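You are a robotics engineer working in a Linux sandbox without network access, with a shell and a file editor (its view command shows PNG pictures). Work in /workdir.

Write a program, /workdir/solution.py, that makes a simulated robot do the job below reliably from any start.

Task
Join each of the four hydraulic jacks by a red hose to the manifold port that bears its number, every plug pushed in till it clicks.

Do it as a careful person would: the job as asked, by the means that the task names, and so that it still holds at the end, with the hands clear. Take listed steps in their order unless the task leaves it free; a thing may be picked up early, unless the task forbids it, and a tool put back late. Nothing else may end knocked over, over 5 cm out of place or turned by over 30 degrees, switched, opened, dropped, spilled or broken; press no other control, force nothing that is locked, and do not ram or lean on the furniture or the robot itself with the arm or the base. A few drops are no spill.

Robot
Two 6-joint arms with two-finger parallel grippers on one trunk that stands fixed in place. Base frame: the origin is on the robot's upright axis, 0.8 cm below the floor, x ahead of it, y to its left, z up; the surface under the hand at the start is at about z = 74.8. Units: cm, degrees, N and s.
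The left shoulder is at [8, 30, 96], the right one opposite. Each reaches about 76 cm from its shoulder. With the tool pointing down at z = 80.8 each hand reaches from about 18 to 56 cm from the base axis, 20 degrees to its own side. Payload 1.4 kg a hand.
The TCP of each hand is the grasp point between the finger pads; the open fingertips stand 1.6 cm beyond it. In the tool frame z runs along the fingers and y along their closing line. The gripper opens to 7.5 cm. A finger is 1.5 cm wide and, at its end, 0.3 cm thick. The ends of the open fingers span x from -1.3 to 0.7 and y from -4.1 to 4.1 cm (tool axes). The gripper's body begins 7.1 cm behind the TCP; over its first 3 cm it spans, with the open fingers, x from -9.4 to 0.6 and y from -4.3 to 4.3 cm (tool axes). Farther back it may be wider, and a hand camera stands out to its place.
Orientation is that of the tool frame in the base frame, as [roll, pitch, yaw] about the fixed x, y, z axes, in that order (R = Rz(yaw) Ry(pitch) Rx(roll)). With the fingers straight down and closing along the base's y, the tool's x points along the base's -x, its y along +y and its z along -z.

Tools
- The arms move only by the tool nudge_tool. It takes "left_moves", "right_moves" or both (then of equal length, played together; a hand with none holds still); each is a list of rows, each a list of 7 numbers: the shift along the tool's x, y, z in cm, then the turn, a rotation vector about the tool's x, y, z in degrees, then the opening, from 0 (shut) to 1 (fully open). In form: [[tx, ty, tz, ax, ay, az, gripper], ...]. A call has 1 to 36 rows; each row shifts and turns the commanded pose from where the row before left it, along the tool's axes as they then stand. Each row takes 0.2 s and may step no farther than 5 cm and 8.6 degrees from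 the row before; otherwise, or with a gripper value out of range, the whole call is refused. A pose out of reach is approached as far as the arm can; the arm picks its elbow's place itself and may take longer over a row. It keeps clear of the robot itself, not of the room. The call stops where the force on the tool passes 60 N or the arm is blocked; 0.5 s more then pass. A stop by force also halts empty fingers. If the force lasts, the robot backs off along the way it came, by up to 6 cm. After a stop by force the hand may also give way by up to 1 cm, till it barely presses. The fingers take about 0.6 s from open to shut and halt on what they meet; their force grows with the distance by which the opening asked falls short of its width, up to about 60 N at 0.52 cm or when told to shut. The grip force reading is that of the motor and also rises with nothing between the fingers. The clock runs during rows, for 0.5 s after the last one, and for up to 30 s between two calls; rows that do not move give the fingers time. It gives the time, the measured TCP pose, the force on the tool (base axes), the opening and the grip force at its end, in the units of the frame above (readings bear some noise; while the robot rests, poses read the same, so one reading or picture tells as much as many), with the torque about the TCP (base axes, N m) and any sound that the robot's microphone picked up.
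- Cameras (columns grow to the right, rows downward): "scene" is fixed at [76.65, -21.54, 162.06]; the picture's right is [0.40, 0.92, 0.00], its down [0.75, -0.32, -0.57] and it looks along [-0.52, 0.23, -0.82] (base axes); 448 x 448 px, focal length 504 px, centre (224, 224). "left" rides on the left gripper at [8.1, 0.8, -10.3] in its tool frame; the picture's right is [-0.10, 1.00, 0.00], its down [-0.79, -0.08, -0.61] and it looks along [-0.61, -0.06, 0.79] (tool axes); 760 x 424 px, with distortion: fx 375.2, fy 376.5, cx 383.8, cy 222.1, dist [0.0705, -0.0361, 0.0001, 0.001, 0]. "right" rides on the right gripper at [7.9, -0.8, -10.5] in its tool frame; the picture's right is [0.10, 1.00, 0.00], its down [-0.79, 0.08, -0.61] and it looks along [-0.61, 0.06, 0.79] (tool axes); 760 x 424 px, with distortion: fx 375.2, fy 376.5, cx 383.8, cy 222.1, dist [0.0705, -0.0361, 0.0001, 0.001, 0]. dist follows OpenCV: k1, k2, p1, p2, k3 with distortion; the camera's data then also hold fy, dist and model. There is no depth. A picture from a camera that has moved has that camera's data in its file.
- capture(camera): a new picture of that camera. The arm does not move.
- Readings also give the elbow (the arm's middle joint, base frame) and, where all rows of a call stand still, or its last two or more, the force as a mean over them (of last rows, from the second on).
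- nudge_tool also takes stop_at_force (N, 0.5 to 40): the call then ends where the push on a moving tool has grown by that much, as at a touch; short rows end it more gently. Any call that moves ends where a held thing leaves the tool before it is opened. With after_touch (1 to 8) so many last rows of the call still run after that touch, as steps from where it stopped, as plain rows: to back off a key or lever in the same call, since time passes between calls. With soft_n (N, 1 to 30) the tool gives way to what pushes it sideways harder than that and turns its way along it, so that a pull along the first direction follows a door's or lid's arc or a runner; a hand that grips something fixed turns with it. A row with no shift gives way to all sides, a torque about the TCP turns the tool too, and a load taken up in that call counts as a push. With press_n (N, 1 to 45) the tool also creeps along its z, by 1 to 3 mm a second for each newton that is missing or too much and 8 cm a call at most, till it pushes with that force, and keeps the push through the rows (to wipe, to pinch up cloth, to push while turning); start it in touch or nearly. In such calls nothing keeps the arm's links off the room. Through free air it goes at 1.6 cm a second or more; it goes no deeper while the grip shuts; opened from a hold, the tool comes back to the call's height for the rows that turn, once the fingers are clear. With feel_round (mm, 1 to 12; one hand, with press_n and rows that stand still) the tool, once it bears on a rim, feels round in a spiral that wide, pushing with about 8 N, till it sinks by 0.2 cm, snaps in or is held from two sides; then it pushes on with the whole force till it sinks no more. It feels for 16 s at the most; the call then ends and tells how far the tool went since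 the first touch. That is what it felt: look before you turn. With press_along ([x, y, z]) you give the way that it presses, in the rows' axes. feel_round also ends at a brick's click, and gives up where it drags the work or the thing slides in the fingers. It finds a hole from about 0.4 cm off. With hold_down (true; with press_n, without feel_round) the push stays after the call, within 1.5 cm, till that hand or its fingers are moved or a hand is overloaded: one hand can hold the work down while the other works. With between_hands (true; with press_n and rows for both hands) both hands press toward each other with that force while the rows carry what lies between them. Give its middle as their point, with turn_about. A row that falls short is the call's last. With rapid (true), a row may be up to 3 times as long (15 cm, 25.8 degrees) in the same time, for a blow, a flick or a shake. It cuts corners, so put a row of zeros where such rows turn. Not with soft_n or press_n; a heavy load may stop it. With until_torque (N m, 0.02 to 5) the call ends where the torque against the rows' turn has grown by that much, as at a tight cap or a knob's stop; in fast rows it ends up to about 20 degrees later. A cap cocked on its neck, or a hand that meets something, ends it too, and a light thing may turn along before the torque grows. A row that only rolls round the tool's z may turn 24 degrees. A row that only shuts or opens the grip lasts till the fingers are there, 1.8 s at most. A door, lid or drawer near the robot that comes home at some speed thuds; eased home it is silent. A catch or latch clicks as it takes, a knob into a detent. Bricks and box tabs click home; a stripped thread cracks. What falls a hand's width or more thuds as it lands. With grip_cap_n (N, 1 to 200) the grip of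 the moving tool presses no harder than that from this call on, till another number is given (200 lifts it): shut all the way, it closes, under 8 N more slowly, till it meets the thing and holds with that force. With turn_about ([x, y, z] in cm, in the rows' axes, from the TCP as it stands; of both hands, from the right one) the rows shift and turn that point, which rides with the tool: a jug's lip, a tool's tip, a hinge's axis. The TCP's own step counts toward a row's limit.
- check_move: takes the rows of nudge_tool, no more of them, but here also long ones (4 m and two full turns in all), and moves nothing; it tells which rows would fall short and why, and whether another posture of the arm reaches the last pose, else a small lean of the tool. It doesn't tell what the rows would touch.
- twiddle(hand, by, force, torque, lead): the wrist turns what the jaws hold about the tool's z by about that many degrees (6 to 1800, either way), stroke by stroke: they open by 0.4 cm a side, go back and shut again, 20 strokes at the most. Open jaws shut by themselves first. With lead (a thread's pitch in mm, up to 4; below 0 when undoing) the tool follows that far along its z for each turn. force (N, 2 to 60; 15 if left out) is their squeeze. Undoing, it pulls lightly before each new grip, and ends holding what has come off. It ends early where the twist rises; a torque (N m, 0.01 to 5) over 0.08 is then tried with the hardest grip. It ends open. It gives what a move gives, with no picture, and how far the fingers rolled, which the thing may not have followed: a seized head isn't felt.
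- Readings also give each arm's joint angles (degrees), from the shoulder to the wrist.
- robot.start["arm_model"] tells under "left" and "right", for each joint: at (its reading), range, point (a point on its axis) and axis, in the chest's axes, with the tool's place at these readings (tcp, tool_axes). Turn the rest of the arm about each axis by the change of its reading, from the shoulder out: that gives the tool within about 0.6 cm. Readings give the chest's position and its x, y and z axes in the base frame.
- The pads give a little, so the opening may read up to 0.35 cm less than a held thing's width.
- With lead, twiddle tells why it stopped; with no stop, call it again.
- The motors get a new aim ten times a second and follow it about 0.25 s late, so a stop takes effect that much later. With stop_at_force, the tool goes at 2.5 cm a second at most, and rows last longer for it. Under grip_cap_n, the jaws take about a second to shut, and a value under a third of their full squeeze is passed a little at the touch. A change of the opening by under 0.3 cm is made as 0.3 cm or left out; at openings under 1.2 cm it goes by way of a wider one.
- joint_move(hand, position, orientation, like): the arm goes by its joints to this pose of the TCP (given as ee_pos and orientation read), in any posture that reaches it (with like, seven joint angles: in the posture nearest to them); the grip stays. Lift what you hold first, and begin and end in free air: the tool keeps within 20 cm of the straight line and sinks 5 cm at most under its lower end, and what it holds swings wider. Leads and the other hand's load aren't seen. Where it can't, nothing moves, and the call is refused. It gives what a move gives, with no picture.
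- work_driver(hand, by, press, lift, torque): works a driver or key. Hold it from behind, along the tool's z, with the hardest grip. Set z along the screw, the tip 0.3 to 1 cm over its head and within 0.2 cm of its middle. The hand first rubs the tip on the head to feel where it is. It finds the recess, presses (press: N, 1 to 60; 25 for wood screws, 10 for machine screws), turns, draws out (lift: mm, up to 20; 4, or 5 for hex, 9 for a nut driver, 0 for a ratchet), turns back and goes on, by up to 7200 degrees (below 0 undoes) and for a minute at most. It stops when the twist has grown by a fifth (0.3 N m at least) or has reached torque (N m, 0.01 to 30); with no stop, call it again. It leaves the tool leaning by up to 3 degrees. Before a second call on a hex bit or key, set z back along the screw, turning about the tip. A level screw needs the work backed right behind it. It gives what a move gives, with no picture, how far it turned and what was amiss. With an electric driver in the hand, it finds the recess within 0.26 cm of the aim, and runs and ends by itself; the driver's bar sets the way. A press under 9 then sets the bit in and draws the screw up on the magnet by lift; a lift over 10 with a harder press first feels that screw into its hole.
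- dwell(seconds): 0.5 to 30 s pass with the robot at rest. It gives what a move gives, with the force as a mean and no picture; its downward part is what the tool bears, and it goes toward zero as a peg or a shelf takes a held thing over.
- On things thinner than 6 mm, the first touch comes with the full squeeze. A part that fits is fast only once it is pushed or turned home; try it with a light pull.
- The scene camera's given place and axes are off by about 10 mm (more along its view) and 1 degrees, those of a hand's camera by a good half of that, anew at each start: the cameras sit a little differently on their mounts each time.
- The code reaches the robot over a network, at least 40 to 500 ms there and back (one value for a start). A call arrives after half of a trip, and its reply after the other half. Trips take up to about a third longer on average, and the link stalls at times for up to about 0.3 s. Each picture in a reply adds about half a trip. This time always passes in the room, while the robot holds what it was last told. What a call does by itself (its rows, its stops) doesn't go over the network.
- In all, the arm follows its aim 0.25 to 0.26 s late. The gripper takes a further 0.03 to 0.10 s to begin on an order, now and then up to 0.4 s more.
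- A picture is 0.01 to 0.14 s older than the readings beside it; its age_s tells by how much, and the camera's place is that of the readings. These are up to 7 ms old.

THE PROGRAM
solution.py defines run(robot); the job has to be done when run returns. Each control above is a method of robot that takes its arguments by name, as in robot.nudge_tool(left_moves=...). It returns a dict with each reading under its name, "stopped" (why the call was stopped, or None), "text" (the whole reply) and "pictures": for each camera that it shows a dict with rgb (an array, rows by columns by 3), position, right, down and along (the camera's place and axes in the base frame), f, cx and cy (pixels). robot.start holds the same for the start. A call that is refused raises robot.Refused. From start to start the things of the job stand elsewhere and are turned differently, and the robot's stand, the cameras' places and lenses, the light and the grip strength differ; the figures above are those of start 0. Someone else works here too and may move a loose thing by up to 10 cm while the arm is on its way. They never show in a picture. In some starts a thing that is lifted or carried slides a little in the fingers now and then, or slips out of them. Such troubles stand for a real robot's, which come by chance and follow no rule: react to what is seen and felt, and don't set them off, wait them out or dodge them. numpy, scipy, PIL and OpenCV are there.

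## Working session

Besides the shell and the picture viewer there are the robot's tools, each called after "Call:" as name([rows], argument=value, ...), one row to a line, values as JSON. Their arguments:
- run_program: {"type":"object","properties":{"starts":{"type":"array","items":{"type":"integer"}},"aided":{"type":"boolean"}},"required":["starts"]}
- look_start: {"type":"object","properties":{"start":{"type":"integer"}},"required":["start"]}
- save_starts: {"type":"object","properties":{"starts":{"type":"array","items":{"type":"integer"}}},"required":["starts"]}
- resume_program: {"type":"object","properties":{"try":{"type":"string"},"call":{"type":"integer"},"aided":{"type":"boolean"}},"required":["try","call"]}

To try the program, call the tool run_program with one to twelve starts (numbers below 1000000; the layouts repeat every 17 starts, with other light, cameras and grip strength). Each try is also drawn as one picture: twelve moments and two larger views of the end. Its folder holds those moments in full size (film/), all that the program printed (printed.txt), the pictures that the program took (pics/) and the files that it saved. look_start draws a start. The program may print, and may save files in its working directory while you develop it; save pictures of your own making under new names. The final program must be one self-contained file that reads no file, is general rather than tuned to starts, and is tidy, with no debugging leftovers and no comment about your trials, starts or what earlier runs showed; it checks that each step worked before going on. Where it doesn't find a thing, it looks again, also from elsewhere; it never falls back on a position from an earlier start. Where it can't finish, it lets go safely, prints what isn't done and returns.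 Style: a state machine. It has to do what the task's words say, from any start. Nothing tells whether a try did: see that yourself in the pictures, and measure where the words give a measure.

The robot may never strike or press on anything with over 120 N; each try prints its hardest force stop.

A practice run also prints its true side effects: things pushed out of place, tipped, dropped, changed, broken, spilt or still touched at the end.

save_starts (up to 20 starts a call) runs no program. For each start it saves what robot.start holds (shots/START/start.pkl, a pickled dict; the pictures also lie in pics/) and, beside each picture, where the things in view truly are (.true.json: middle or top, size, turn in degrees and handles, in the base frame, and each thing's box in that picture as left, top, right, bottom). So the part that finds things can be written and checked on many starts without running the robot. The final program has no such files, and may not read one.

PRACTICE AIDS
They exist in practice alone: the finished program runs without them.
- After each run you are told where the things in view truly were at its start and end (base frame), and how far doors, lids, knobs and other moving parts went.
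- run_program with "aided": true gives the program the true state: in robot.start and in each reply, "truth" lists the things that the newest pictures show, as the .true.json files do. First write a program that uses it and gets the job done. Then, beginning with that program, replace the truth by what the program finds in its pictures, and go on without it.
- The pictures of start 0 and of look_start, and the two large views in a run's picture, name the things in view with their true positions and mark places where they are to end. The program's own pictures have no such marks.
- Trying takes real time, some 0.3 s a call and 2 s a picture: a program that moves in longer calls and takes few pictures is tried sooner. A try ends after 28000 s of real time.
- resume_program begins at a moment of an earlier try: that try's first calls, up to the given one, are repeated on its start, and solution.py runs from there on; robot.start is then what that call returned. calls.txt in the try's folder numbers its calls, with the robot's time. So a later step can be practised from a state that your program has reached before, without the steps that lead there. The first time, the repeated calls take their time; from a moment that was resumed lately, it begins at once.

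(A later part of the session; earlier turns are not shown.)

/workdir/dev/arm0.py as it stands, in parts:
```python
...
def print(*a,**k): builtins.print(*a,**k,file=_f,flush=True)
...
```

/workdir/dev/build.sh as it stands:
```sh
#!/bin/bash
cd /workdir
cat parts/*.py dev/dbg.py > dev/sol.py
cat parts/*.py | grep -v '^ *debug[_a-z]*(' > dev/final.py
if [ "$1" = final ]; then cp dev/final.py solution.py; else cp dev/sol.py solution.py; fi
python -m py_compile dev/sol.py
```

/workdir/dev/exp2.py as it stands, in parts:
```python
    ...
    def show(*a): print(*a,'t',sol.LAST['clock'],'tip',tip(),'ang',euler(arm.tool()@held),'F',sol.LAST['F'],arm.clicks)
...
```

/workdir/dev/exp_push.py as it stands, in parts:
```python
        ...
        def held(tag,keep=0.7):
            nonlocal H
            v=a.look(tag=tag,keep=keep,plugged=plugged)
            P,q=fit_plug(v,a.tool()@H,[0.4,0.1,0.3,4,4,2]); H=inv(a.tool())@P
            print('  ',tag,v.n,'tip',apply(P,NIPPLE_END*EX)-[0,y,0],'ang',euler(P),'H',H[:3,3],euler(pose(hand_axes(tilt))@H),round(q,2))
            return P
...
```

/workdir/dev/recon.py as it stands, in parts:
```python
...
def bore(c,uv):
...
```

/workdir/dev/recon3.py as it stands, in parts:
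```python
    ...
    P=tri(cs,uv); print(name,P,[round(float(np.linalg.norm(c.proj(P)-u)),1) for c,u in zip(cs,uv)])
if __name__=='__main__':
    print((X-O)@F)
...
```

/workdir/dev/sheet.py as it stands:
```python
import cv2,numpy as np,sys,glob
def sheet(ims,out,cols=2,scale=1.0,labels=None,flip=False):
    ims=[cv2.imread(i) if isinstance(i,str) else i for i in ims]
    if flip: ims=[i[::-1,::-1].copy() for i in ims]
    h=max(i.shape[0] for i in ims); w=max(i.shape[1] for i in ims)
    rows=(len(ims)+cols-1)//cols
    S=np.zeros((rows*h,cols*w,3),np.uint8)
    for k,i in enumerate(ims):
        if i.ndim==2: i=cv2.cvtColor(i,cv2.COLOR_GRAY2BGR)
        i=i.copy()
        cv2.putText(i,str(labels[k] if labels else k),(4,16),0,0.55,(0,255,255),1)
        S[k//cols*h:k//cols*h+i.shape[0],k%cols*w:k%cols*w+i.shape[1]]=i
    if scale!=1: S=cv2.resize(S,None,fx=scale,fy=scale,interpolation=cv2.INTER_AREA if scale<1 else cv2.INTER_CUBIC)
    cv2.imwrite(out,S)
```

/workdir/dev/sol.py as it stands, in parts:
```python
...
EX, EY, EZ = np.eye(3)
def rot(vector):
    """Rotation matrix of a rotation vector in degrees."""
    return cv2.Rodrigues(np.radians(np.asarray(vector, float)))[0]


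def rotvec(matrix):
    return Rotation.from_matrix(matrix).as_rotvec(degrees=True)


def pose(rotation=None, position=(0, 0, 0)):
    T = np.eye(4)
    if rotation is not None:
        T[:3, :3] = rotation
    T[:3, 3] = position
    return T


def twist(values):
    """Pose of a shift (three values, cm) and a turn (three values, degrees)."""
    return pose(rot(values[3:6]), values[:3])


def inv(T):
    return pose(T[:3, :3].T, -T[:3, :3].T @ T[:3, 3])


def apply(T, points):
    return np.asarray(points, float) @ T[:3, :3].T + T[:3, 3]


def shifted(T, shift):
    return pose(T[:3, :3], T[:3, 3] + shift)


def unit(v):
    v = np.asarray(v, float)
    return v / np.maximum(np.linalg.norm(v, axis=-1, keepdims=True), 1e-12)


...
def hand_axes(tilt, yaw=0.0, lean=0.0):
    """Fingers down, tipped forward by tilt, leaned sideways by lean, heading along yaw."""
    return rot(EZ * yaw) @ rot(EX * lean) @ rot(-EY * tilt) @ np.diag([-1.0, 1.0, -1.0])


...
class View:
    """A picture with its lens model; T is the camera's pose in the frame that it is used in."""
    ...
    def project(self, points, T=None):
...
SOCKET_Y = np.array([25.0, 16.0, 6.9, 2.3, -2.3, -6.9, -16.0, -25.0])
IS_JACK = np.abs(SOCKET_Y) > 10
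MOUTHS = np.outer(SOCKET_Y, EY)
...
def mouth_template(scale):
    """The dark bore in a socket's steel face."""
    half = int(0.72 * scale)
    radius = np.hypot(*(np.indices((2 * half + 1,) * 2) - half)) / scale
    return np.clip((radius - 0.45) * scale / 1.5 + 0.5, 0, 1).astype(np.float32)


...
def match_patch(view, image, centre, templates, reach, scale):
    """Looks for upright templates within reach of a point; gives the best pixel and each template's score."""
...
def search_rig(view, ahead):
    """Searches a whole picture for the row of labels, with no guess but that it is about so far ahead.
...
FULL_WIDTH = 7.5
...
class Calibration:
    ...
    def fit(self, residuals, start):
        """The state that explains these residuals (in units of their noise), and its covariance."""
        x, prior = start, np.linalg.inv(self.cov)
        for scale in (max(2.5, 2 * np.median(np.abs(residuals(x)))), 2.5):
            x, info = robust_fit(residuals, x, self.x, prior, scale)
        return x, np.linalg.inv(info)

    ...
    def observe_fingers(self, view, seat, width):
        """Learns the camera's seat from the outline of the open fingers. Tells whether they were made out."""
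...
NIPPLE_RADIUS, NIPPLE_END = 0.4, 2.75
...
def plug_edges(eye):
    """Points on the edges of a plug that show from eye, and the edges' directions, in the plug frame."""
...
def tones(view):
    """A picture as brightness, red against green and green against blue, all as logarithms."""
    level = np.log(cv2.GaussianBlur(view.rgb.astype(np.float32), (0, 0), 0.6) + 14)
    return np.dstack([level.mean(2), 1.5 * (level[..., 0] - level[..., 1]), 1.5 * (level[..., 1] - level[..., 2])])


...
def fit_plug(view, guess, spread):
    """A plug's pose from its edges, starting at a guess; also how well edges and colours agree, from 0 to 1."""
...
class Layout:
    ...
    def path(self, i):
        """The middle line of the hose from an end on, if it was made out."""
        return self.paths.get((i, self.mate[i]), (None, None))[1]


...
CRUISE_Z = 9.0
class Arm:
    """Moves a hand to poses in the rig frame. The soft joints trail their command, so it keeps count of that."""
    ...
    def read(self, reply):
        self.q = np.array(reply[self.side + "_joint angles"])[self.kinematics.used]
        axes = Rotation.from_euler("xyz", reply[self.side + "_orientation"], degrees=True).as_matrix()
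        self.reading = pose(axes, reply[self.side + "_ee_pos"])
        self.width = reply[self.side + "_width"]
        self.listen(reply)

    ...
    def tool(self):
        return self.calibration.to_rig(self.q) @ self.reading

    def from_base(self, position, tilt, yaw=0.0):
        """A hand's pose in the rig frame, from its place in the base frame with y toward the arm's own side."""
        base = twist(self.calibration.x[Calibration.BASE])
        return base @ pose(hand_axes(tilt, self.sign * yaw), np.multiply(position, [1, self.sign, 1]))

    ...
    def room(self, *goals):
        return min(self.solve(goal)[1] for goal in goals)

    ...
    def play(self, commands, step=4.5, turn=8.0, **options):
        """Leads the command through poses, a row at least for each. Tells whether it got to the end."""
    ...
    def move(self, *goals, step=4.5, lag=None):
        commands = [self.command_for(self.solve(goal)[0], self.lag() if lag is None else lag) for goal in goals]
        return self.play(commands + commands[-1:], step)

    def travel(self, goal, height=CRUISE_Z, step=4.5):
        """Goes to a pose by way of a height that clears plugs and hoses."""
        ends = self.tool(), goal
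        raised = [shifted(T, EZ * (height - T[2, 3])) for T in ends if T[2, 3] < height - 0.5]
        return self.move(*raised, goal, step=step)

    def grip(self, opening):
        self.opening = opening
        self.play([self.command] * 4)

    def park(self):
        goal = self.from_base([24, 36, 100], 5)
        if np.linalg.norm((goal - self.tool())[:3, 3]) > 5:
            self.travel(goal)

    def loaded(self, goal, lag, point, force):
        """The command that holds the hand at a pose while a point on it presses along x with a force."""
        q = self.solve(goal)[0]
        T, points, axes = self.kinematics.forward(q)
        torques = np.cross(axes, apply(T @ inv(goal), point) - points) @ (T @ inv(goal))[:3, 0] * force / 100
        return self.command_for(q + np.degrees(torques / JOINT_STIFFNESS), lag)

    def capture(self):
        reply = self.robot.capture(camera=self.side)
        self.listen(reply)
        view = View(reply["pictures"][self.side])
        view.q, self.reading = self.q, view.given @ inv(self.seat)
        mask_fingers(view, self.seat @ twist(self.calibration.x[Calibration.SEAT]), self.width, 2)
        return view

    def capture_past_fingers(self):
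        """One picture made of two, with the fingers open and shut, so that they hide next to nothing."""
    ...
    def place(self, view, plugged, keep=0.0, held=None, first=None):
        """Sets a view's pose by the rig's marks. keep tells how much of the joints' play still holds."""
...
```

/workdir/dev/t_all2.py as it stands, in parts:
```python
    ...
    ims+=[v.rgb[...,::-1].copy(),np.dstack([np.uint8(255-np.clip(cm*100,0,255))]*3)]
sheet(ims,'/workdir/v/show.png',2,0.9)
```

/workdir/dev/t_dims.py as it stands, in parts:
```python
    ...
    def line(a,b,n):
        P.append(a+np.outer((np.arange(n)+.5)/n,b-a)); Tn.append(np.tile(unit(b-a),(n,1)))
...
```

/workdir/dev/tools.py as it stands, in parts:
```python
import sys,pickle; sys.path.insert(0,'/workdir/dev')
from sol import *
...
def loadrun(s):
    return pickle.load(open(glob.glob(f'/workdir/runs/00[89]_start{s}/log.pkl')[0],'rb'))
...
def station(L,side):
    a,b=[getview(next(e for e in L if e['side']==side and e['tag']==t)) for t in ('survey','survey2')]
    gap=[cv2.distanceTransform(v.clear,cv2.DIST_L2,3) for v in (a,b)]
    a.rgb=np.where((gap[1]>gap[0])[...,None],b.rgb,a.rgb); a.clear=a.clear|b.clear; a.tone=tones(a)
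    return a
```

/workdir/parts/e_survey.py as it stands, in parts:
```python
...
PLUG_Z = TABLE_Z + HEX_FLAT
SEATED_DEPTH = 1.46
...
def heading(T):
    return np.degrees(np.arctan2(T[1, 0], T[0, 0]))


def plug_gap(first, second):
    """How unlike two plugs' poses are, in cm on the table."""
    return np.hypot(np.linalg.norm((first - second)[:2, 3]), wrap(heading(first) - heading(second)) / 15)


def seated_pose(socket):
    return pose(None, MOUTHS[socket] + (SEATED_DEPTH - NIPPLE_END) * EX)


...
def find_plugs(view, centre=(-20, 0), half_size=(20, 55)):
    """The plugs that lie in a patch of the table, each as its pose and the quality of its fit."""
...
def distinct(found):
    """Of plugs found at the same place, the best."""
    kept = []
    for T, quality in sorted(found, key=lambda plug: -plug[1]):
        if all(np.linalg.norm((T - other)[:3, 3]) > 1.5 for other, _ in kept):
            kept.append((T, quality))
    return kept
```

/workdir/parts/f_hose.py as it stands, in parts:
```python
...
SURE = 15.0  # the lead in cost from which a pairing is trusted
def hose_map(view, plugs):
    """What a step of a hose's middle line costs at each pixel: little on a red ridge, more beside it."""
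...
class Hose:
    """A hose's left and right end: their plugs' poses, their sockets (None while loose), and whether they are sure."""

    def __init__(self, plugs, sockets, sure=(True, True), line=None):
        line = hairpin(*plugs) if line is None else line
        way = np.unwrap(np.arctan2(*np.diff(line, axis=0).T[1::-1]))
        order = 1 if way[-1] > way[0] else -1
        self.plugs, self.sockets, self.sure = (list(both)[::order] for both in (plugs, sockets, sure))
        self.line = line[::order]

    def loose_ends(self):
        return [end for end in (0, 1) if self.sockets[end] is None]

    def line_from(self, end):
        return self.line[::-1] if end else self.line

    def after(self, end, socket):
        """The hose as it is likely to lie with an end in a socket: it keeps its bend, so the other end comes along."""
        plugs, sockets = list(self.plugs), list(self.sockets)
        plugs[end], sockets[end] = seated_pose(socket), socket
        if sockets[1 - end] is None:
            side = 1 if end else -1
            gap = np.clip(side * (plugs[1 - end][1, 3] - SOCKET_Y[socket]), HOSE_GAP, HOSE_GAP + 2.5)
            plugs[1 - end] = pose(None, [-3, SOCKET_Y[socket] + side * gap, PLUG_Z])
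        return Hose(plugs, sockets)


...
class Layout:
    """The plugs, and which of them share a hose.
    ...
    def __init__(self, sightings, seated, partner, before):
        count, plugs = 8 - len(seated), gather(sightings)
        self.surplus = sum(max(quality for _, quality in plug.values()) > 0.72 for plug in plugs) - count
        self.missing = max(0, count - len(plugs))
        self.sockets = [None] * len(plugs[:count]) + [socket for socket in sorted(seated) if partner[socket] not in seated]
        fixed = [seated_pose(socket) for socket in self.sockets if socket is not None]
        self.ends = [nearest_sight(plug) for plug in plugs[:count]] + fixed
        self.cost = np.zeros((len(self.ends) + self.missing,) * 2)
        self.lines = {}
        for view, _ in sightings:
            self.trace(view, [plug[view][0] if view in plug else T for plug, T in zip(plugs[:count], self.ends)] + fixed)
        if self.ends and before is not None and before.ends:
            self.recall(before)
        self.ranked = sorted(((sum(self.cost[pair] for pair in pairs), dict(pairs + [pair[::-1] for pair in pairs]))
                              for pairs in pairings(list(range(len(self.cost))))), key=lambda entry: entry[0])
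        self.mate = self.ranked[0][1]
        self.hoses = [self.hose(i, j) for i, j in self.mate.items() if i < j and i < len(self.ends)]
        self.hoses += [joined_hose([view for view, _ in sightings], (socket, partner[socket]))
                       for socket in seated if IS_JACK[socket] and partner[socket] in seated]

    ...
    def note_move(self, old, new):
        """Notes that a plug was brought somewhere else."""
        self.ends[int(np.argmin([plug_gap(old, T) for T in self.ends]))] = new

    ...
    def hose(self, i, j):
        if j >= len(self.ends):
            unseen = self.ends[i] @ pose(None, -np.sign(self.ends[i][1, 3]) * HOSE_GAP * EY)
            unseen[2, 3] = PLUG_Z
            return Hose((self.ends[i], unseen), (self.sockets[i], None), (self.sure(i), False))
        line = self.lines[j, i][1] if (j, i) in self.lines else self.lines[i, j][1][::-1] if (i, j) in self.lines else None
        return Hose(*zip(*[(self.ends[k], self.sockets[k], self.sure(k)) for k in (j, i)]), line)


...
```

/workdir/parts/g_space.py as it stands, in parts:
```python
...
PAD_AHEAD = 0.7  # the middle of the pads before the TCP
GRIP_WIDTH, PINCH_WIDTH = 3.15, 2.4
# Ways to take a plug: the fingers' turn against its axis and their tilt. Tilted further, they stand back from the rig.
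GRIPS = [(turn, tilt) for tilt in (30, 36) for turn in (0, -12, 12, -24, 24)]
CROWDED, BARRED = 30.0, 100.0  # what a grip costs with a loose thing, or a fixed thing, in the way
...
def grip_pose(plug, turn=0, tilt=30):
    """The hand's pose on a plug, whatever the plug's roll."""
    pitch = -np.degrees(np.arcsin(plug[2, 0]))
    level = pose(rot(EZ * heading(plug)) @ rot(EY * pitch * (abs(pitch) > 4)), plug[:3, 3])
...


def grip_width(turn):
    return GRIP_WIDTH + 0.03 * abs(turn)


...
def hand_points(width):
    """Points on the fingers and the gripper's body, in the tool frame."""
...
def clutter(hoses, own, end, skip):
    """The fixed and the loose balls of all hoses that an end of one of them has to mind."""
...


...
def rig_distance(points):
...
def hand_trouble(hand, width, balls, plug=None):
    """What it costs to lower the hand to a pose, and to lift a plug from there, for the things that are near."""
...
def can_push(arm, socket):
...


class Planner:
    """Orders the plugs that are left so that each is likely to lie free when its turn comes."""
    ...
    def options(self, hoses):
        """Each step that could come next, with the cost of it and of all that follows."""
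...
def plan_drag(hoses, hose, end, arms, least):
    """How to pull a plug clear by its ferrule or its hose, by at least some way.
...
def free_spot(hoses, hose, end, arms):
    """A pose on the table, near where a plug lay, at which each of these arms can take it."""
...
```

```bash
cd /workdir && cat > parts/h_job.py <<'EOF'


# ---------------------------------------------------------------- the job

CARRY_Z = 3.3
# Places to survey from: x, y to the arm's own side and z in the base frame, and the hand's tilt.
STATIONS = (([21, 14, 99], -3), ([33, 24, 96], 0), ([33, 2, 95], 2))
PUSHES = (3, 7, 11, 15, 19)  # the steady push grows by these steps (N)
SHOVES = ((28,), (34,), (33, 33), (39, 39), (45, 45))  # then come short shoves, a force for each row
MOST_SETBACKS = 8


class Stuck(Exception):
    """The job cannot be finished."""


def unrolled(held):
    """A held plug's pose in the tool frame without its roll."""
    up = unit(np.cross(held[:3, 0], EY))
    return pose(np.c_[held[:3, 0], np.cross(up, held[:3, 0]), up], held[:3, 3])


def straightening(plug):
    """The turn that lays a plug's axis along x."""
    return np.degrees(np.cross(plug[:3, 0], EX))


class Job:
    """The state machine: each state is a method that gives the next one."""

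    def __init__(self, robot):
        self.robot = robot
        self.arms = [Arm(robot, side) for side in ("left", "right")]
        self.arm = self.arms[0]
        self.number, self.partner = {}, {}  # by socket: its number, and the other socket with that number
        self.seated = set()
        self.layout = self.step = self.pull = None  # the table as last seen, the step in hand, the drag planned for it
        self.plug = self.held = None  # the plug's pose on the table, and in the tool frame while it is held
        self.failures, self.drags = collections.Counter(), collections.Counter()  # by socket
        self.setbacks = self.misses = 0

    def run(self):
        state = self.locate
        try:
            while state is not None:
                debug_state(self, state)
                state = state()
        except (Stuck, self.robot.Refused) as trouble:
            self.give_up(trouble)

    # ---- helpers

    def use(self, arm):
        for other in self.arms:
            if other is not arm:
                other.park()
        self.arm = arm
        return arm

    def look(self, keep=0.0):
        return self.arm.place(self.arm.capture(), self.seated, keep, self.held)

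    def setback(self, what, state):
        debug("SETBACK", what, loud=True)
        self.setbacks += 1
        if self.setbacks > MOST_SETBACKS:
            raise Stuck(what)
        return state

    def failure(self, what):
        self.failures[self.step.socket] += 1
        return self.setback(what, self.survey)

    def come_over(self, hand_for, width):
        """Steers the open fingers by sight to above a pose that goes with the plug's. Tells whether it was seen."""
        arm = self.arm
        arm.opening = width / FULL_WIDTH
        hover = shifted(hand_for(self.plug), 3.5 * EZ - EX)
        arm.travel(shifted(hover, (CRUISE_Z - 2 - hover[2, 3]) * EZ))
        arm.move(hover, step=2)
        for attempt in range(5):
            view = self.look(0.7 * (attempt > 0))
            T, quality = fit_plug(view, self.plug, [0.6, 0.6, 0.3, 10, 6, 7] if attempt == 0 else [0.3, 0.3, 0.2, 8, 4, 3])
            if quality < 0.6:
                T, quality = next(iter(find_plugs(view, self.plug[:2, 3], (2.5, 2.5))), (T, quality))
            miss = (hand_for(T) - arm.tool())[:2, 3]
            debug("   lying q", round(quality, 2), view.marks_seen, T[:3, 3], euler(T), "miss", miss)
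            if quality < 0.5 or plug_gap(T, self.plug) > 2.5:
                return False
            self.plug = T
            if attempt > 0 and np.linalg.norm(miss) < 0.45 and abs(miss @ T[:2, 1]) < 0.2:
                break
            arm.move(shifted(hand_for(T), 2.6 * EZ), step=1.5)
        return True

    def lower(self, goal):
        """Lowers the hand slowly. Tells whether it got there."""
        arm = self.arm
        if arm.move(shifted(goal, 0.5 * EZ), step=0.8):
            for _ in range(2):
                arm.move(goal, step=0.6)
                debug("   down", (arm.tool() - goal)[:3, 3])
                if (arm.tool() - goal)[2, 3] < 0.3:
                    break
        return np.linalg.norm((arm.tool() - goal)[:3, 3]) < 0.7

    def insertion_pose(self, depth, offset=(0, 0)):
        """The hand's pose with the tip of the held plug at a depth in its socket."""
        return pose(None, MOUTHS[self.step.socket] + [depth - NIPPLE_END, *offset]) @ inv(unrolled(self.held))

    def see_held(self, keep=0.7):
        """Looks at the plug in the hand. Gives its pose in the rig frame, or None unless it is held well."""
        arm = self.arm
        if not 1.5 < arm.width < 2.5:
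            return None
        view = self.look(keep)
        T, quality = fit_plug(view, arm.tool() @ self.held, [0.3, 0.1, 0.25, 5, 4, 2])
        if quality < 0.7:
            meant = inv(grip_pose(pose(), 0, self.step.grip[1]))
            starts = [held @ twist([0, 0, 0, roll, 0, 0]) for held in (unrolled(self.held), meant) for roll in (0, 30)]
            T, quality = max([(T, quality)] + [fit_plug(view, arm.tool() @ start, [0.6, 0.15, 0.5, 12, 10, 4])
                                               for start in starts], key=lambda fit: fit[1])
        debug("   held q", round(quality, 2), "n", view.marks_seen, "tip", tip_of(T) - MOUTHS[self.step.socket], "ang", euler(T), "H", -inv(unrolled(inv(arm.tool()) @ T))[:3, 3], "tilt %.1f" % np.degrees(np.arcsin((inv(arm.tool()) @ T)[2, 0])), "w", arm.width)
        if quality < 0.45:
            return None
        change = inv(arm.tool() @ self.held) @ T
        change = np.r_[change[:3, 3], rotvec(change[:3, :3])]
        small = np.linalg.norm(change[:3]) < 0.2 and np.linalg.norm(change[3:]) < 3
        self.held = self.held @ twist(change * (0.5 if small else 1.0))
        back, _, up = inv(unrolled(self.held))[:3, 3] * [-1, 1, 1]
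        fits = rig_distance(apply(self.insertion_pose(SEATED_DEPTH), hand_points(2.0))) > 0.05
        return arm.tool() @ self.held if fits and back < 2.1 and up < 1.35 and self.held[2, 0] < 0.72 else None

    def press(self, forces, lag, rapid=False):
        """Presses the held plug along its socket with these forces in turn. Tells whether the arm kept it up."""
        arm = self.arm
        plug = arm.tool() @ self.held
        tip = tip_of(plug)
        aim = tip + 0.3 * EX + (MOUTHS[self.step.socket] - tip) * [0, 1, 1]
        goal = pose(rot(0.7 * straightening(plug)), aim) @ pose(None, -tip) @ arm.tool()
        commands = [arm.loaded(goal, lag, tip, force) for force in forces]
        return arm.play(commands, 14.9, 25.7, rapid=True) if rapid else arm.play(commands)

    def let_go(self, width=GRIP_WIDTH + 0.3):
        """Opens the fingers and draws them off, up and back."""
        arm = self.arm
        arm.grip(width / FULL_WIDTH)
        self.held = None
        arm.move(shifted(arm.tool(), [-0.3, 0, 3]), shifted(arm.tool(), [-2, 0, 7]), step=2)

    def put_down(self, spot):
        """Lays what the hand holds on the table."""
        arm = self.arm
        goal = shifted(grip_pose(spot), [-3 * (arm.width < 1.5), 0, 0.25])
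        arm.travel(shifted(goal, (CARRY_Z - goal[2, 3]) * EZ), CARRY_Z, step=2.5)
        arm.move(shifted(goal, 2 * EZ), step=1.5)
        self.lower(goal)
        self.let_go()
        self.layout.note_move(self.plug, spot)

    def check_seats(self, view, sockets):
        """Strikes off the sockets that a view shows empty or with the plug short of home. Gives those it can't tell."""
        unknown = set()
        for socket in sockets:
            T, quality = socket_plug(view, socket)
            debug("   seated", socket, "q", round(quality, 2), view.marks_seen, tip_of(T) - MOUTHS[socket], euler(T), bore_shows(view, socket))
            if tip_of(T)[0] < SEATED_DEPTH - 0.4 if quality > 0.65 else bore_shows(view, socket):
                self.seated.discard(socket)
            elif quality <= 0.65:
                unknown.add(socket)
        return unknown

    # ---- states

    def locate(self):
        """Finds the rig from each hand's camera, calibrates the arms on it and reads the numbers."""
        votes = np.zeros((8, 4))
        for arm in self.arms[::-1]:
            self.use(arm)
            arm.opening = 1.0
            for position in ([25, 22, 99], [30, 10, 95], [35, 25, 93]):
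                arm.move(arm.from_base(position, 0))
                if arm.calibration.observe_fingers(arm.capture(), arm.seat, arm.width):
                    break
            views = [self.find_rig(arm)]
            for position, tilt, yaw in (([-22, 22, 19], 5, -15), ([-10, 16, 9], 25, -25), ([-10, 14, 7], 30, 15)):
                goal = pose(hand_axes(tilt, arm.sign * yaw), np.multiply(position, [1, arm.sign, 1]))
                if arm.room(goal) > 5:
                    arm.opening = 0.6
                    arm.move(goal)
                    views.append(self.look())
            for view in views:
                for socket, scores in view.numbers.items():
                    votes[socket] += scores - scores.min()
            debug("calib", [v.marks_seen for v in views], arm.calibration.x[:18])
        if (votes.max(1) == 0).any():
            return self.setback("not all numbers could be read", self.locate)
        jacks, ports = (group[linear_sum_assignment(-votes[group].T)[1]].tolist()
                        for group in (np.flatnonzero(IS_JACK), np.flatnonzero(~IS_JACK)))
        self.number = dict(zip(jacks + ports, [1, 2, 3, 4] * 2))
        self.partner = dict(zip(jacks + ports, ports + jacks))
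        debug("partners", jacks, ports)
        return self.survey

    def find_rig(self, arm):
        fresh = arm.calibration
        for position, tilt in (([30, 8, 100], 10), ([28, 18, 101], 12), ([28, 0, 100], 8), ([24, 8, 104], 16)):
            arm.move(arm.from_base(position, tilt))
            view = arm.capture_past_fingers()
            marks = search_rig(view, 53)
            if marks is not None:
                arm.calibration = copy.deepcopy(fresh)
                if arm.place(view, self.seated, first=marks).marks_seen >= 8:
                    return view
                arm.calibration = fresh
        raise Stuck("the jacks and the manifold were not found")

    def survey(self):
        """Finds the loose plugs and follows their hoses, from as many places as it takes to be sure."""
        if len(self.seated) == 8:
            return self.inspect
        sightings = []
        aside = np.random.default_rng(self.setbacks).uniform(-3, 3, 3) * [1, 1, 0] * (self.setbacks > 0)
        arms = sorted(self.arms, key=lambda arm: arm is not self.arm)
        for (position, tilt), arm in itertools.product(STATIONS, arms):
            self.use(arm).opening = 1.0 if arm.opening > 0.2 else 0.0
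            arm.travel(arm.from_base(position + aside, tilt))
            view = arm.place(arm.capture_past_fingers(), self.seated)
            hanging = [socket_plug(view, socket) for socket in self.failures if socket not in self.seated]
            found = distinct(find_plugs(view) + [fit for fit in hanging if fit[1] > 0.72])
            view.hose_cost = hose_map(view, [T for T, _ in found] + [seated_pose(socket) for socket in self.seated])
            sightings.append((view, found))
            layout = Layout(sightings, self.seated, self.partner, self.layout)
            debug("survey", arm.side, view.marks_seen, "missing", layout.missing, "surplus", layout.surplus, "sure", [int(layout.sure(i)) for i in range(len(layout.ends))], [round(c - layout.ranked[0][0]) for c, _ in layout.ranked[1:3]])
            if not layout.missing and all(all(hose.sure) for hose in layout.hoses):
                break
        debug_layout(layout, sightings)
        self.layout = layout
        if layout.surplus > 0 and self.seated:
            return self.inspect
        return self.choose

    def choose(self):
        """Picks the next plug and its socket, and whether the plug has to be pulled clear first."""
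        if any(None not in hose.sockets and self.partner[hose.sockets[0]] != hose.sockets[1] for hose in self.layout.hoses):
            return self.setback("a hose seems to join different numbers", self.survey)
        planner = Planner(self.layout.hoses, self.partner, self.arms)
        steps = sorted((step for step in planner.options(planner.hoses) if step.hose.sure[step.end] is not None),
                       key=lambda step: (not step.hose.sure[step.end], step.cost + 6 * self.failures[step.socket]))
        debug("options", [(s.socket, s.arm.side[0], round(s.cost), round(s.trouble), s.grip) for s in steps])
        for step in steps:
            self.step, self.plug, self.misses = step, step.hose.plugs[step.end], 0
            drags, allowed = self.drags[step.socket], step.trouble < BARRED and step.hose.sure[step.end]
            debug("chose", self.plug[:3, 3], round(heading(self.plug)), "for", step.socket)
            if not allowed or (step.trouble >= CROWDED and drags < 2) or self.failures[step.socket] > 2 * drags + 1:
                self.pull = plan_drag(self.layout.hoses, step.hose, step.end, self.arms, min(3 + 2 * drags, 8))
                if self.pull is not None:
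                    return self.drag
            if allowed:
                return self.grasp
        return self.setback("no plug can be got at", self.survey)

    def drag(self):
        """Takes a plug that is hemmed in by its ferrule or its hose, and pulls it clear."""
        arm, pinch, motion = self.pull
        seen = self.plug
        self.drags[self.step.socket] += 1
        self.use(arm)

        def hand_for(plug):
            return shifted(pinch, (plug - seen)[:3, 3] * [1, 1, 0])

        debug("drag", arm.side, pinch[:3, 3], euler(pinch), "to", (motion @ pinch)[:3, 3], euler(motion))
        self.come_over(hand_for, PINCH_WIDTH)
        lag = arm.lag()
        if self.lower(hand_for(self.plug)):
            arm.grip(0.0, PINCH_FORCE)
            debug("   pinched", arm.width)
            if 0.25 < arm.width < 1.5:
                arm.move(shifted(motion @ hand_for(self.plug), 0.5 * EZ), step=0.8, lag=lag)
                self.layout.note_move(seen, motion @ seen)
        self.let_go(PINCH_WIDTH)
        return self.setback("a plug could not be pulled clear", self.survey)

    def grasp(self):
        """Takes the plug by its hexagon, draws it away from the rig and lifts it."""
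        step = self.step
        arm, width = self.use(step.arm), grip_width(step.grip[0])
        if not self.come_over(lambda plug: grip_pose(plug, *step.grip), width):
            return self.failure("the plug is no longer where it was")
        goal, lag = grip_pose(self.plug, *step.grip), arm.lag()
        if hand_trouble(shifted(goal, -0.2 * EX), width - 0.4, clutter(self.layout.hoses, step.hose, step.end, 5)) >= BARRED:
            return self.failure("there is no room for the fingers")
        if not self.lower(goal):
            self.let_go(width)
            return self.failure("the fingers did not get down to the plug")
        arm.grip(0.0)
        self.held = inv(grip_pose(pose(), 0, step.grip[1])) @ twist([-0.2, 0, 0, 30 * (arm.width < 1.93), 0, 0])
        back = max(0.5, tip_of(self.plug)[0] + 1.5)
        arm.move(shifted(goal, [-back, 0, 0.4]), shifted(goal, [-back, 0, 3.5]), step=1.2, lag=lag)
        if self.see_held(0.5) is None:
            return self.recover
        return self.carry if can_push(arm, step.socket) else self.hand_over

    def hand_over(self):
        """Lays the plug where the other arm can take it."""
        self.put_down(free_spot(self.layout.hoses, self.step.hose, self.step.end, self.arms))
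        return self.setback("the plug could not be handed over", self.survey)

    def carry(self):
        """Brings the plug before its socket. A hose's first end swings past it, to leave the other end lying clear."""
        arm, step = self.arm, self.step
        side, mate = 1 if step.end else -1, step.hose.plugs[1 - step.end]
        swing = self.insertion_pose(-3.5, (side * 4.5, 2.5))
        if len(step.hose.loose_ends()) == 2 and side * (mate[1, 3] - SOCKET_Y[step.socket]) < 9 and arm.room(swing) > 3:
            arm.travel(swing, CARRY_Z, step=2.5)
        if arm.width > 1.5:
            arm.travel(self.insertion_pose(-2.5, (0, 2.5)), CARRY_Z, step=2.5)
        return self.recover if self.see_held(0.0) is None else self.align

    def align(self):
        """Steers the tip by sight onto the socket's axis, till it stands just before the bore."""
        offset = 0.13 * np.array([(0, 0), (0, 0), (0, -1), (0, 1), (1, 0), (-1, 0)][self.misses])
        for depth in (-1.7, -0.9) + (-0.4,) * 6:
            self.arm.move(self.insertion_pose(depth, offset), step=1)
            plug = self.see_held()
            if plug is None:
                return self.recover
            tip = tip_of(plug) - MOUTHS[self.step.socket]
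            if tip[0] > -0.7 and np.linalg.norm(tip[1:] - offset) < 0.11 and np.linalg.norm(straightening(plug)) < 2:
                break
        return self.push

    def push(self):
        """Pushes the plug straight in, harder and harder, till it clicks."""
        arm = self.arm
        lag, clicks, unloaded = arm.lag(), arm.clicks, copy.deepcopy(arm.calibration)
        kept, shoves = 0, list(SHOVES)
        for _ in range(len(SHOVES) * (len(PUSHES) + 1)):
            force = next((force for force in PUSHES if force > kept), kept)
            shove = shoves.pop(0) if force == kept else ()
            kept = force * self.press([*shove, force, force], lag, bool(shove))
            debug("  push", force, shove, "kept", kept, "click", arm.clicks - clicks)
            debug_stat(arm.clicks > clicks, self.step.socket, force, shove, self.misses)
            plug = None if arm.clicks > clicks or not shoves else self.see_held(0.5)
            if plug is None or (force > 5 and tip_of(plug)[0] < 0.03 * force - 0.15):
                break
        tip = tip_of(arm.tool() @ self.held)
        arm.play([arm.loaded(arm.tool(), lag, tip, force) for force in [*range(kept - 4, 0, -4), 0, 0]])
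        arm.calibration = unloaded
        if arm.clicks > clicks:
            return self.release
        self.misses += 1
        for _ in range(2):
            arm.move(self.insertion_pose(-1.7), step=0.6)
        if self.misses > 5 or not shoves or self.see_held(0.3) is None:
            return self.recover
        debug("MISS", self.step.socket, loud=True)
        return self.align

    def release(self):
        """Lets go of the plug that has clicked, and sees that it stays."""
        socket = self.step.socket
        self.let_go()
        self.seated.add(socket)
        self.layout.note_move(self.plug, seated_pose(socket))
        self.check_seats(self.look(), [socket])
        return self.survey if socket in self.seated else self.failure("the plug did not stay in")

    def recover(self):
        """After a poor grip or a slip: lays down what is still held, or opens the empty hand."""
        arm = self.arm
        if arm.width < 0.25:
            self.let_go()
            return self.failure("the plug slipped out of the fingers")
        arm.move(shifted(arm.tool(), min(0, -7 - arm.tool()[0, 3]) * EX), step=1)
        self.put_down(free_spot(self.layout.hoses, self.step.hose, self.step.end, [arm]))
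        return self.failure("the plug was not held well")

    def inspect(self):
        """Looks closely at every plug that has been pushed in."""
        before = set(self.seated)
        for pair in ({0, 1}, {2, 3}, {4, 5}, {6, 7}):
            unknown = pair & self.seated
            for aside in (0, 3, -3):
                if unknown:
                    goal = pose(hand_axes(20), [-4, SOCKET_Y[list(pair)].mean() + aside, CRUISE_Z])
                    arm = self.use(max(self.arms, key=lambda arm: min(arm.room(goal), 20) + (arm is self.arm)))
                    arm.opening = 1.0
                    arm.travel(goal)
                    unknown = self.check_seats(self.look(), unknown)
        if before != self.seated:
            self.failures.update(before - self.seated)
            return self.setback("a plug has come out", self.survey)
        return self.finish if len(self.seated) == 8 else self.choose

    def finish(self):
        """Takes both hands away from the work."""
        for arm in self.arms:
            arm.park()
        print("All four jacks are joined to their ports.")

    def give_up(self, trouble):
        """Tells what is left to do, lays down what is held and takes both hands away."""
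        left = [f"{'jack' if IS_JACK[socket] else 'port'} {number}"
                for socket, number in self.number.items() if socket not in self.seated]
        print(f"Not done: {trouble}. Still without a plug: {', '.join(left) if self.number else 'all jacks and ports'}.")
        if self.held is not None:
            self.arm.move(shifted(self.arm.tool(), min(0, -7 - self.arm.tool()[0, 3]) * EX), step=1)
            self.put_down(free_spot(self.layout.hoses, self.step.hose, self.step.end, [self.arm]))
        for arm in self.arms:
            arm.park()


def run(robot):
    Job(robot).run()
EOF
python - <<'EOF'
p='/workdir/parts/e_survey.py'; s=open(p).read()
s=s.replace('''def plug_gap(first''','''def tip_of(plug):
    return apply(plug, NIPPLE_END * EX)


def plug_gap(first''')
s+='''

def socket_plug(view, socket):
    """The pose of the plug in a socket, and the quality of its fit."""
    return max((fit_plug(view, seated_pose(socket) @ twist([-0.2, 0, 0, roll, 0, 0]), [0.5, 0.1, 0.15, 12, 5, 3])
                for roll in (0, 30)), key=lambda fit: fit[1])


def bore_shows(view, socket):
    grey = cv2.GaussianBlur(view.rgb.astype(np.float32).mean(2), (0, 0), 0.6)
    return match_patch(view, grey, MOUTHS[socket], [mouth_template(14)], 0.3, 14)[1].max() > 0.8
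'''
open(p,'w').write(s)
p='/workdir/parts/f_hose.py'; s=open(p).read()
s=s.replace("(self.sure(i), False))","(self.sure(i), None))")
s=s.replace('''    """A hose's left and right end: their plugs' poses, their sockets (None while loose), and whether they are sure."""''','''    """A hose's middle line and, for its left and its right end: the plug's pose, its socket (None while it is loose)
    and whether it surely belongs to this hose (None where the plug was not seen and its pose is a guess)."""''')
s=s.replace('''        self.lines = {}
''','''        self.cost[len(self.ends) - len(fixed):len(self.ends), len(self.ends) - len(fixed):len(self.ends)] = 2 * SURE
        self.lines = {}
''')
open(p,'w').write(s)
p='/workdir/parts/g_arm.py'; s=open(p).read()
s=s.replace('''    def grip(self, opening):
        self.opening = opening
        self.play([self.command] * 4)
''','''    def grip(self, opening, force=200):
        self.opening = opening
        self.play([self.command] * 4, grip_cap_n=force)
''')
open(p,'w').write(s)
p='/workdir/parts/g_space.py'; s=open(p).read()
s=s.replace("GRIP_WIDTH, PINCH_WIDTH = 3.15, 2.4\n","GRIP_WIDTH = 3.15\nPINCH_WIDTH, PINCH_FORCE = 2.4, 25  # for taking a hose or a ferrule\n")
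open(p,'w').write(s)
EOF
cat > dev/dbg.py <<'EOF'


# ---- debug
import pickle, time, builtins, traceback
np.set_printoptions(precision=2,suppress=True,linewidth=220,legacy='1.25')
LOG=[]; STATS=[]; _f=None; LAST={}; LAYOUTS=[]; CHECK={}
def euler(T): return Rotation.from_matrix(T[:3,:3]).as_euler('xyz',degrees=True)
def debug(*a,loud=False):
    if _f: builtins.print('%5.0f c%d v%d'%(LAST.get('clock',0),LAST.get('calls',0),len(LOG)-1),*a,file=_f,flush=True)
    if loud: builtins.print('%.0f'%LAST.get('clock',0),*a)
def debug_set(o,**k): o.__dict__.update(k)
def debug_reply(arm,r):
    LAST['clock']=r.get('clock',LAST.get('clock')); LAST['truth']=r.get('truth'); LAST['calls']=LAST.get('calls',-2)+1; LAST['F']=r.get(arm.side+'_ft_force')
    extra=[l for l in r['text'].split('\n') if not l.startswith(('left_','right_','chest','clock','stops so far')) and 'joints allow' not in l and 'mean force' not in l and l.strip()]
    if extra and LAST['clock']>0 and (LAST['F'] or 'heard' in r['text']): debug('   !!',arm.side,[e[:90] for e in extra],'F',LAST['F'])
def debug_view(arm,v):
    LOG.append(dict(side=arm.side,jpg=cv2.imencode('.jpg',v.rgb,[cv2.IMWRITE_JPEG_QUALITY,94,cv2.IMWRITE_JPEG_SAMPLING_FACTOR,cv2.IMWRITE_JPEG_SAMPLING_FACTOR_444])[1],K=v.K,dist=v.dist,given=v.given,T=v.T,q=v.q,n=v.marks_seen,marks=getattr(v,'marks',None),x=arm.calibration.x.copy(),truth=LAST['truth'],tool=arm.tool(),clear=cv2.imencode('.png',v.clear)[1],width=arm.width,command=arm.command,reading=arm.reading,clock=LAST['clock'],held=getattr(LAST.get('job'),'held',None),plug=getattr(LAST.get('job'),'plug',None)))
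    v.index=len(LOG)-1
def debug_layout(layout,sightings):
    LAYOUTS.append(dict(hoses=[dict(h.__dict__) for h in layout.hoses],views=[v.index for v,_ in sightings],cost=layout.cost,seated=set(LAST['job'].seated),call=LAST['calls'],x=[a.calibration.x.copy() for a in LAST['job'].arms]))
def debug_stat(click,socket,force,shove,misses):
    if click: STATS.append('%d:%s'%(socket,'+'.join(map(str,shove or [force])))+'m'*misses)
def debug_state(job,state):
    LAST['job']=job
    debug('==',state.__name__,job.arm.side,job.step and job.step.socket)
    if state.__name__=='survey':
        CHECK[LAST['calls']]=dict(clock=LAST['clock'],arm=job.arms.index(job.arm),job={k:copy.deepcopy(getattr(job,k)) for k in 'number partner seated failures drags setbacks'.split()},
            layout=job.layout and dict(ends=list(job.layout.ends),ranked=job.layout.ranked),
            arms=[dict(x=a.calibration.x.copy(),cov=a.calibration.cov.copy(),rest={k:copy.deepcopy(getattr(a,k)) for k in 'clicks q reading width command opening seat'.split()}) for a in job.arms])
def _resume(robot):
    name=open('/workdir/dev/resume.txt').read().split()[0]
    D=pickle.load(open(f'/workdir/runs/{name}/state.pkl','rb'))
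    call,c=min(D['check'].items(),key=lambda kv:abs(kv[1]['clock']-robot.start['clock']))
    class R: pass
    r=R(); r.start=D['start']; r.nudge_tool=robot.nudge_tool; r.capture=robot.capture; r.Refused=robot.Refused; LAST['start']=D['start']
    job=Job(r); job.__dict__.update(c['job']); job.arm=job.arms[c['arm']]; LAST['calls']=call; LAST['clock']=c['clock']
    if c['layout']: job.layout=Layout.__new__(Layout); job.layout.__dict__.update(c['layout'])
    for a,d in zip(job.arms,c['arms']): a.calibration.x,a.calibration.cov=d['x'],d['cov']; a.__dict__.update(d['rest'])
    job.locate=job.survey; job.run()
_run=run
def run(robot):
    global _f
    _f=open('log.txt','w'); t=time.time(); LAST['start']=robot.start
    try: _resume(robot) if robot.start['clock']>1 else _run(robot)
    except Exception: debug(traceback.format_exc(),loud=True)
    finally:
        debug(' '.join(STATS),'views',len(LOG),'real %.0f cpu %.0f'%(time.time()-t,time.process_time()),loud=True)
        pickle.dump(LOG,open('log.pkl','wb')); pickle.dump(dict(layouts=LAYOUTS,check=CHECK,start=LAST['start']),open('state.pkl','wb'))
EOF
cat > dev/lg.py <<'EOF'
import sys,pickle,glob; sys.path.insert(0,'/workdir/dev')
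from sol import *
from sheet import sheet
def folder(run): return sorted(glob.glob(f'/workdir/runs/*{run}'))[-1]
def load(run): return pickle.load(open(folder(run)+'/log.pkl','rb'))
def state(run): return pickle.load(open(folder(run)+'/state.pkl','rb'))
def getview(e):
    v=View.__new__(View); v.rgb=cv2.imdecode(e['jpg'],1); v.K=e['K']; v.dist=e['dist']; v.given=e['given']; v.T=e['T']; v.q=e['q']
    v.size=np.array(v.rgb.shape[1::-1]); v.clear=cv2.imdecode(e['clear'],0); v.tone=tones(v); return v
def getarms(start,xs):
    class R: pass
    r=R(); r.start=start; arms=[Arm(r,s) for s in ('left','right')]
    for a,x in zip(arms,xs): a.calibration.x=x
    return arms
def gethoses(y):
    out=[]
    for d in y['hoses']: h=Hose.__new__(Hose); h.__dict__.update(d); out.append(h)
    return out
def overlay(im,v,T,col=(0,255,0)):
    P,Tn=plug_edges(apply(inv(T),v.T[:3,3]))
    for p,t in zip(P,Tn):
        a,b=v.project(apply(T,[p-0.08*t,p+0.08*t])); cv2.line(im,tuple(np.int32(a*16)),tuple(np.int32(b*16)),col,1,cv2.LINE_AA,4)
if __name__=='__main__':
    L=load(sys.argv[1]); Y=state(sys.argv[1])['layouts']; ims=[]; idx=[int(a) for a in sys.argv[2:]]
    for i in idx:
        e=L[i]; v=getview(e); im=v.rgb[...,::-1].copy()
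        if e['marks'] is not None:
            for p in e['marks'][1]: cv2.circle(im,tuple(np.int32(p)),3,(0,255,0),1)
        for y in Y:
            if i in y['views']:
                for h in y['hoses']:
                    cv2.polylines(im,[np.int32(v.project(h['line'])*16)],False,(255,255,0),1,cv2.LINE_AA,4)
                    for T in h['plugs']: cv2.circle(im,tuple(np.int32(v.project(T[:3,3]))),2,(255,0,0),-1)
        ims.append(im)
    sheet(ims,'/workdir/v/show.png',min(2,len(ims)),1.0 if len(ims)<=4 else 0.8,labels=idx,flip=True)
EOF
cat > dev/lay.py <<'EOF'
import sys; sys.path.insert(0,'/workdir/dev')
from lg import *
from PIL import Image
def draw(layouts,titles,out='/workdir/v/show.png',cols=4,S=5):
    W,H=int(80*S),int(40*S); ims=[]
    for y,t in zip(layouts,titles):
        im=np.full((H,W,3),255,np.uint8)
        P=lambda p:np.int32(np.stack([(40-np.asarray(p)[...,1])*S,(7-np.asarray(p)[...,0])*S],-1))
        for x in range(-30,6,5): cv2.line(im,tuple(P([x,40])),tuple(P([x,-40])),(230,230,230))
        for k in range(8): cv2.rectangle(im,tuple(P([0,SOCKET_Y[k]+1.3])),tuple(P([3,SOCKET_Y[k]-1.3])),(130,130,130),-1)
        for h,c in zip(y['hoses'],[(200,0,0),(0,0,200),(200,0,200),(0,150,150)]): cv2.polylines(im,[P(h['line'])],False,c,2,cv2.LINE_AA)
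        for h in y['hoses']:
            for T,s,sure in zip(h['plugs'],h['sockets'],h['sure']):
                cv2.line(im,tuple(P(apply(T,-2.75*EX))),tuple(P(apply(T,2.75*EX))),(0,0,0),2)
                cv2.line(im,tuple(P(apply(T,-0.4*EX))),tuple(P(apply(T,0.4*EX))),(0,160,0) if s is not None else (220,170,0) if sure else (190,190,190),int(1.8*S))
                if s is None and T[2,3]>PLUG_Z+0.35: cv2.putText(im,'%.1f'%(T[2,3]-PLUG_Z),tuple(P(T[:3,3])+[8,0]),0,0.35,(0,0,255))
        cv2.putText(im,str(t),(3,13),0,0.42,(0,0,0)); cv2.rectangle(im,(0,0),(W-1,H-1),(0,0,0))
        ims.append(im)
    while len(ims)%cols: ims.append(ims[0]*0+255)
    Image.fromarray(np.vstack([np.hstack(ims[i:i+cols]) for i in range(0,len(ims),cols)])).save(out)
if __name__=='__main__':
    Ls=[];ts=[]
    for r in sys.argv[1:]:
        r,_,sl=r.partition(':'); Y=list(enumerate(state(r)['layouts']))
        if sl: Y=[Y[int(k)] for k in sl.split(',')]
        Ls+=[y for _,y in Y]; ts+=['%s #%d v%s'%(r,k,y['views']) for k,y in Y]
    draw(Ls,ts)
EOF
cat > dev/t_all.py <<'EOF'
from tools import *
from lay import draw
from lg import getarms
import time
Ls=[];ts=[]
partner={1:2,0:3,7:4,6:5}; partner.update({v:k for k,v in partner.items()})
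for s in range(17):
    L=loadrun(s); L=L[1] if isinstance(L,tuple) else L
    S=[(v,find_plugs(v)) for v in (station(L,'left'),station(L,'right'))]
    for v,f in S: v.hose_cost=hose_map(v,[T for T,_ in f])
    y=Layout(S,set(),partner,None)
    xs=[[f for f in L if f['side']==sd][-1]['x'] for sd in('left','right')]
    arms=getarms(pickle.load(open(f'/workdir/shots/{s}/start.pkl','rb')),xs)
    t=time.time(); p=Planner(y.hoses,partner,arms); H=p.hoses; seq=[]
    for _ in range(8):
        st=min(p.options(H),key=lambda s:s.cost); seq.append('%d%s%d'%(st.socket,st.arm.side[0]+'!'*(not can_push(st.arm,st.socket)),st.trouble)); H=tuple(p.after(h,st.end,st.socket) if h is st.hose else h for h in H)
    print(s,y.missing,y.surplus,seq,round(time.time()-t,1))
    Ls.append(dict(hoses=[h.__dict__ for h in y.hoses],x=xs)); ts.append('%d: '%s+' '.join(seq))
pickle.dump(Ls,open('/workdir/dev/layouts.pkl','wb'))
draw(Ls,ts)
EOF
bash dev/build.sh && cd dev && time python t_all.py
```

```text
0 0 0 ['2l0', '7r0', '0l0', '3l0', '1l0', '5r6', '4r2', '6r0'] 1.7
1 0 0 ['7r0', '5r0', '4r0', '6r0', '0l1', '3l0', '1l4', '2l0'] 2.2
2 0 0 ['0l0', '5r0', '2l0', '3l0', '1l0', '7r3', '4r2', '6r0'] 2.0
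3 0 0 ['5r0', '7r0', '0l0', '3l0', '1l0', '2l0', '4r2', '6r0'] 2.2
4 0 0 ['2l0', '0l0', '3l0', '1l0', '4l0', '7r0', '5r0', '6r0'] 1.8
5 0 6 ['1l0', '2l0', '7r0', '4r0', '5r0', '6r0', '3l3', '0l7'] 1.7
6 0 0 ['7r0', '0l0', '2l1', '3l0', '1l0', '4l0', '5l38', '6r0'] 2.0
7 0 0 ['7r0', '5r0', '4r0', '6r0', '0l0', '3l0', '1l0', '2l0'] 1.8
8 0 0 ['2l0', '7r0', '4r1', '6r0', '5r0', '0l0', '3l0', '1l0'] 2.1
9 0 5 ['0l0', '7r0', '2l0', '5r0', '4r0', '6r0', '3l0', '1l0'] 2.7
10 0 0 ['7r0', '5l1', '2l0', '4l0', '6r0', '0l0', '3l0', '1l0'] 2.0
11 0 0 ['2l0', '0l0', '7r0', '4r0', '6r0', '5r0', '3l0', '1l0'] 1.9
12 0 0 ['7r0', '4r0', '6r0', '5r0', '0l0', '3l0', '1l0', '2l0'] 1.9
13 0 0 ['2l0', '0l0', '3l0', '1l0', '4r0', '7r0', '6r1', '5r0'] 2.0
14 0 0 ['5r0', '0l0', '2l0', '3l0', '1l0', '7r1', '4r0', '6r0'] 1.9
15 0 0 ['2l0', '7r0', '5r0', '4r0', '6r0', '0l0', '3l0', '1l0'] 2.3
16 0 0 ['2l0', '7r0', '4r0', '6r0', '5r0', '0l0', '3l0', '1l0'] 1.8
real	1m51.490s
user	1m50.991s
sys	0m0.534s
```

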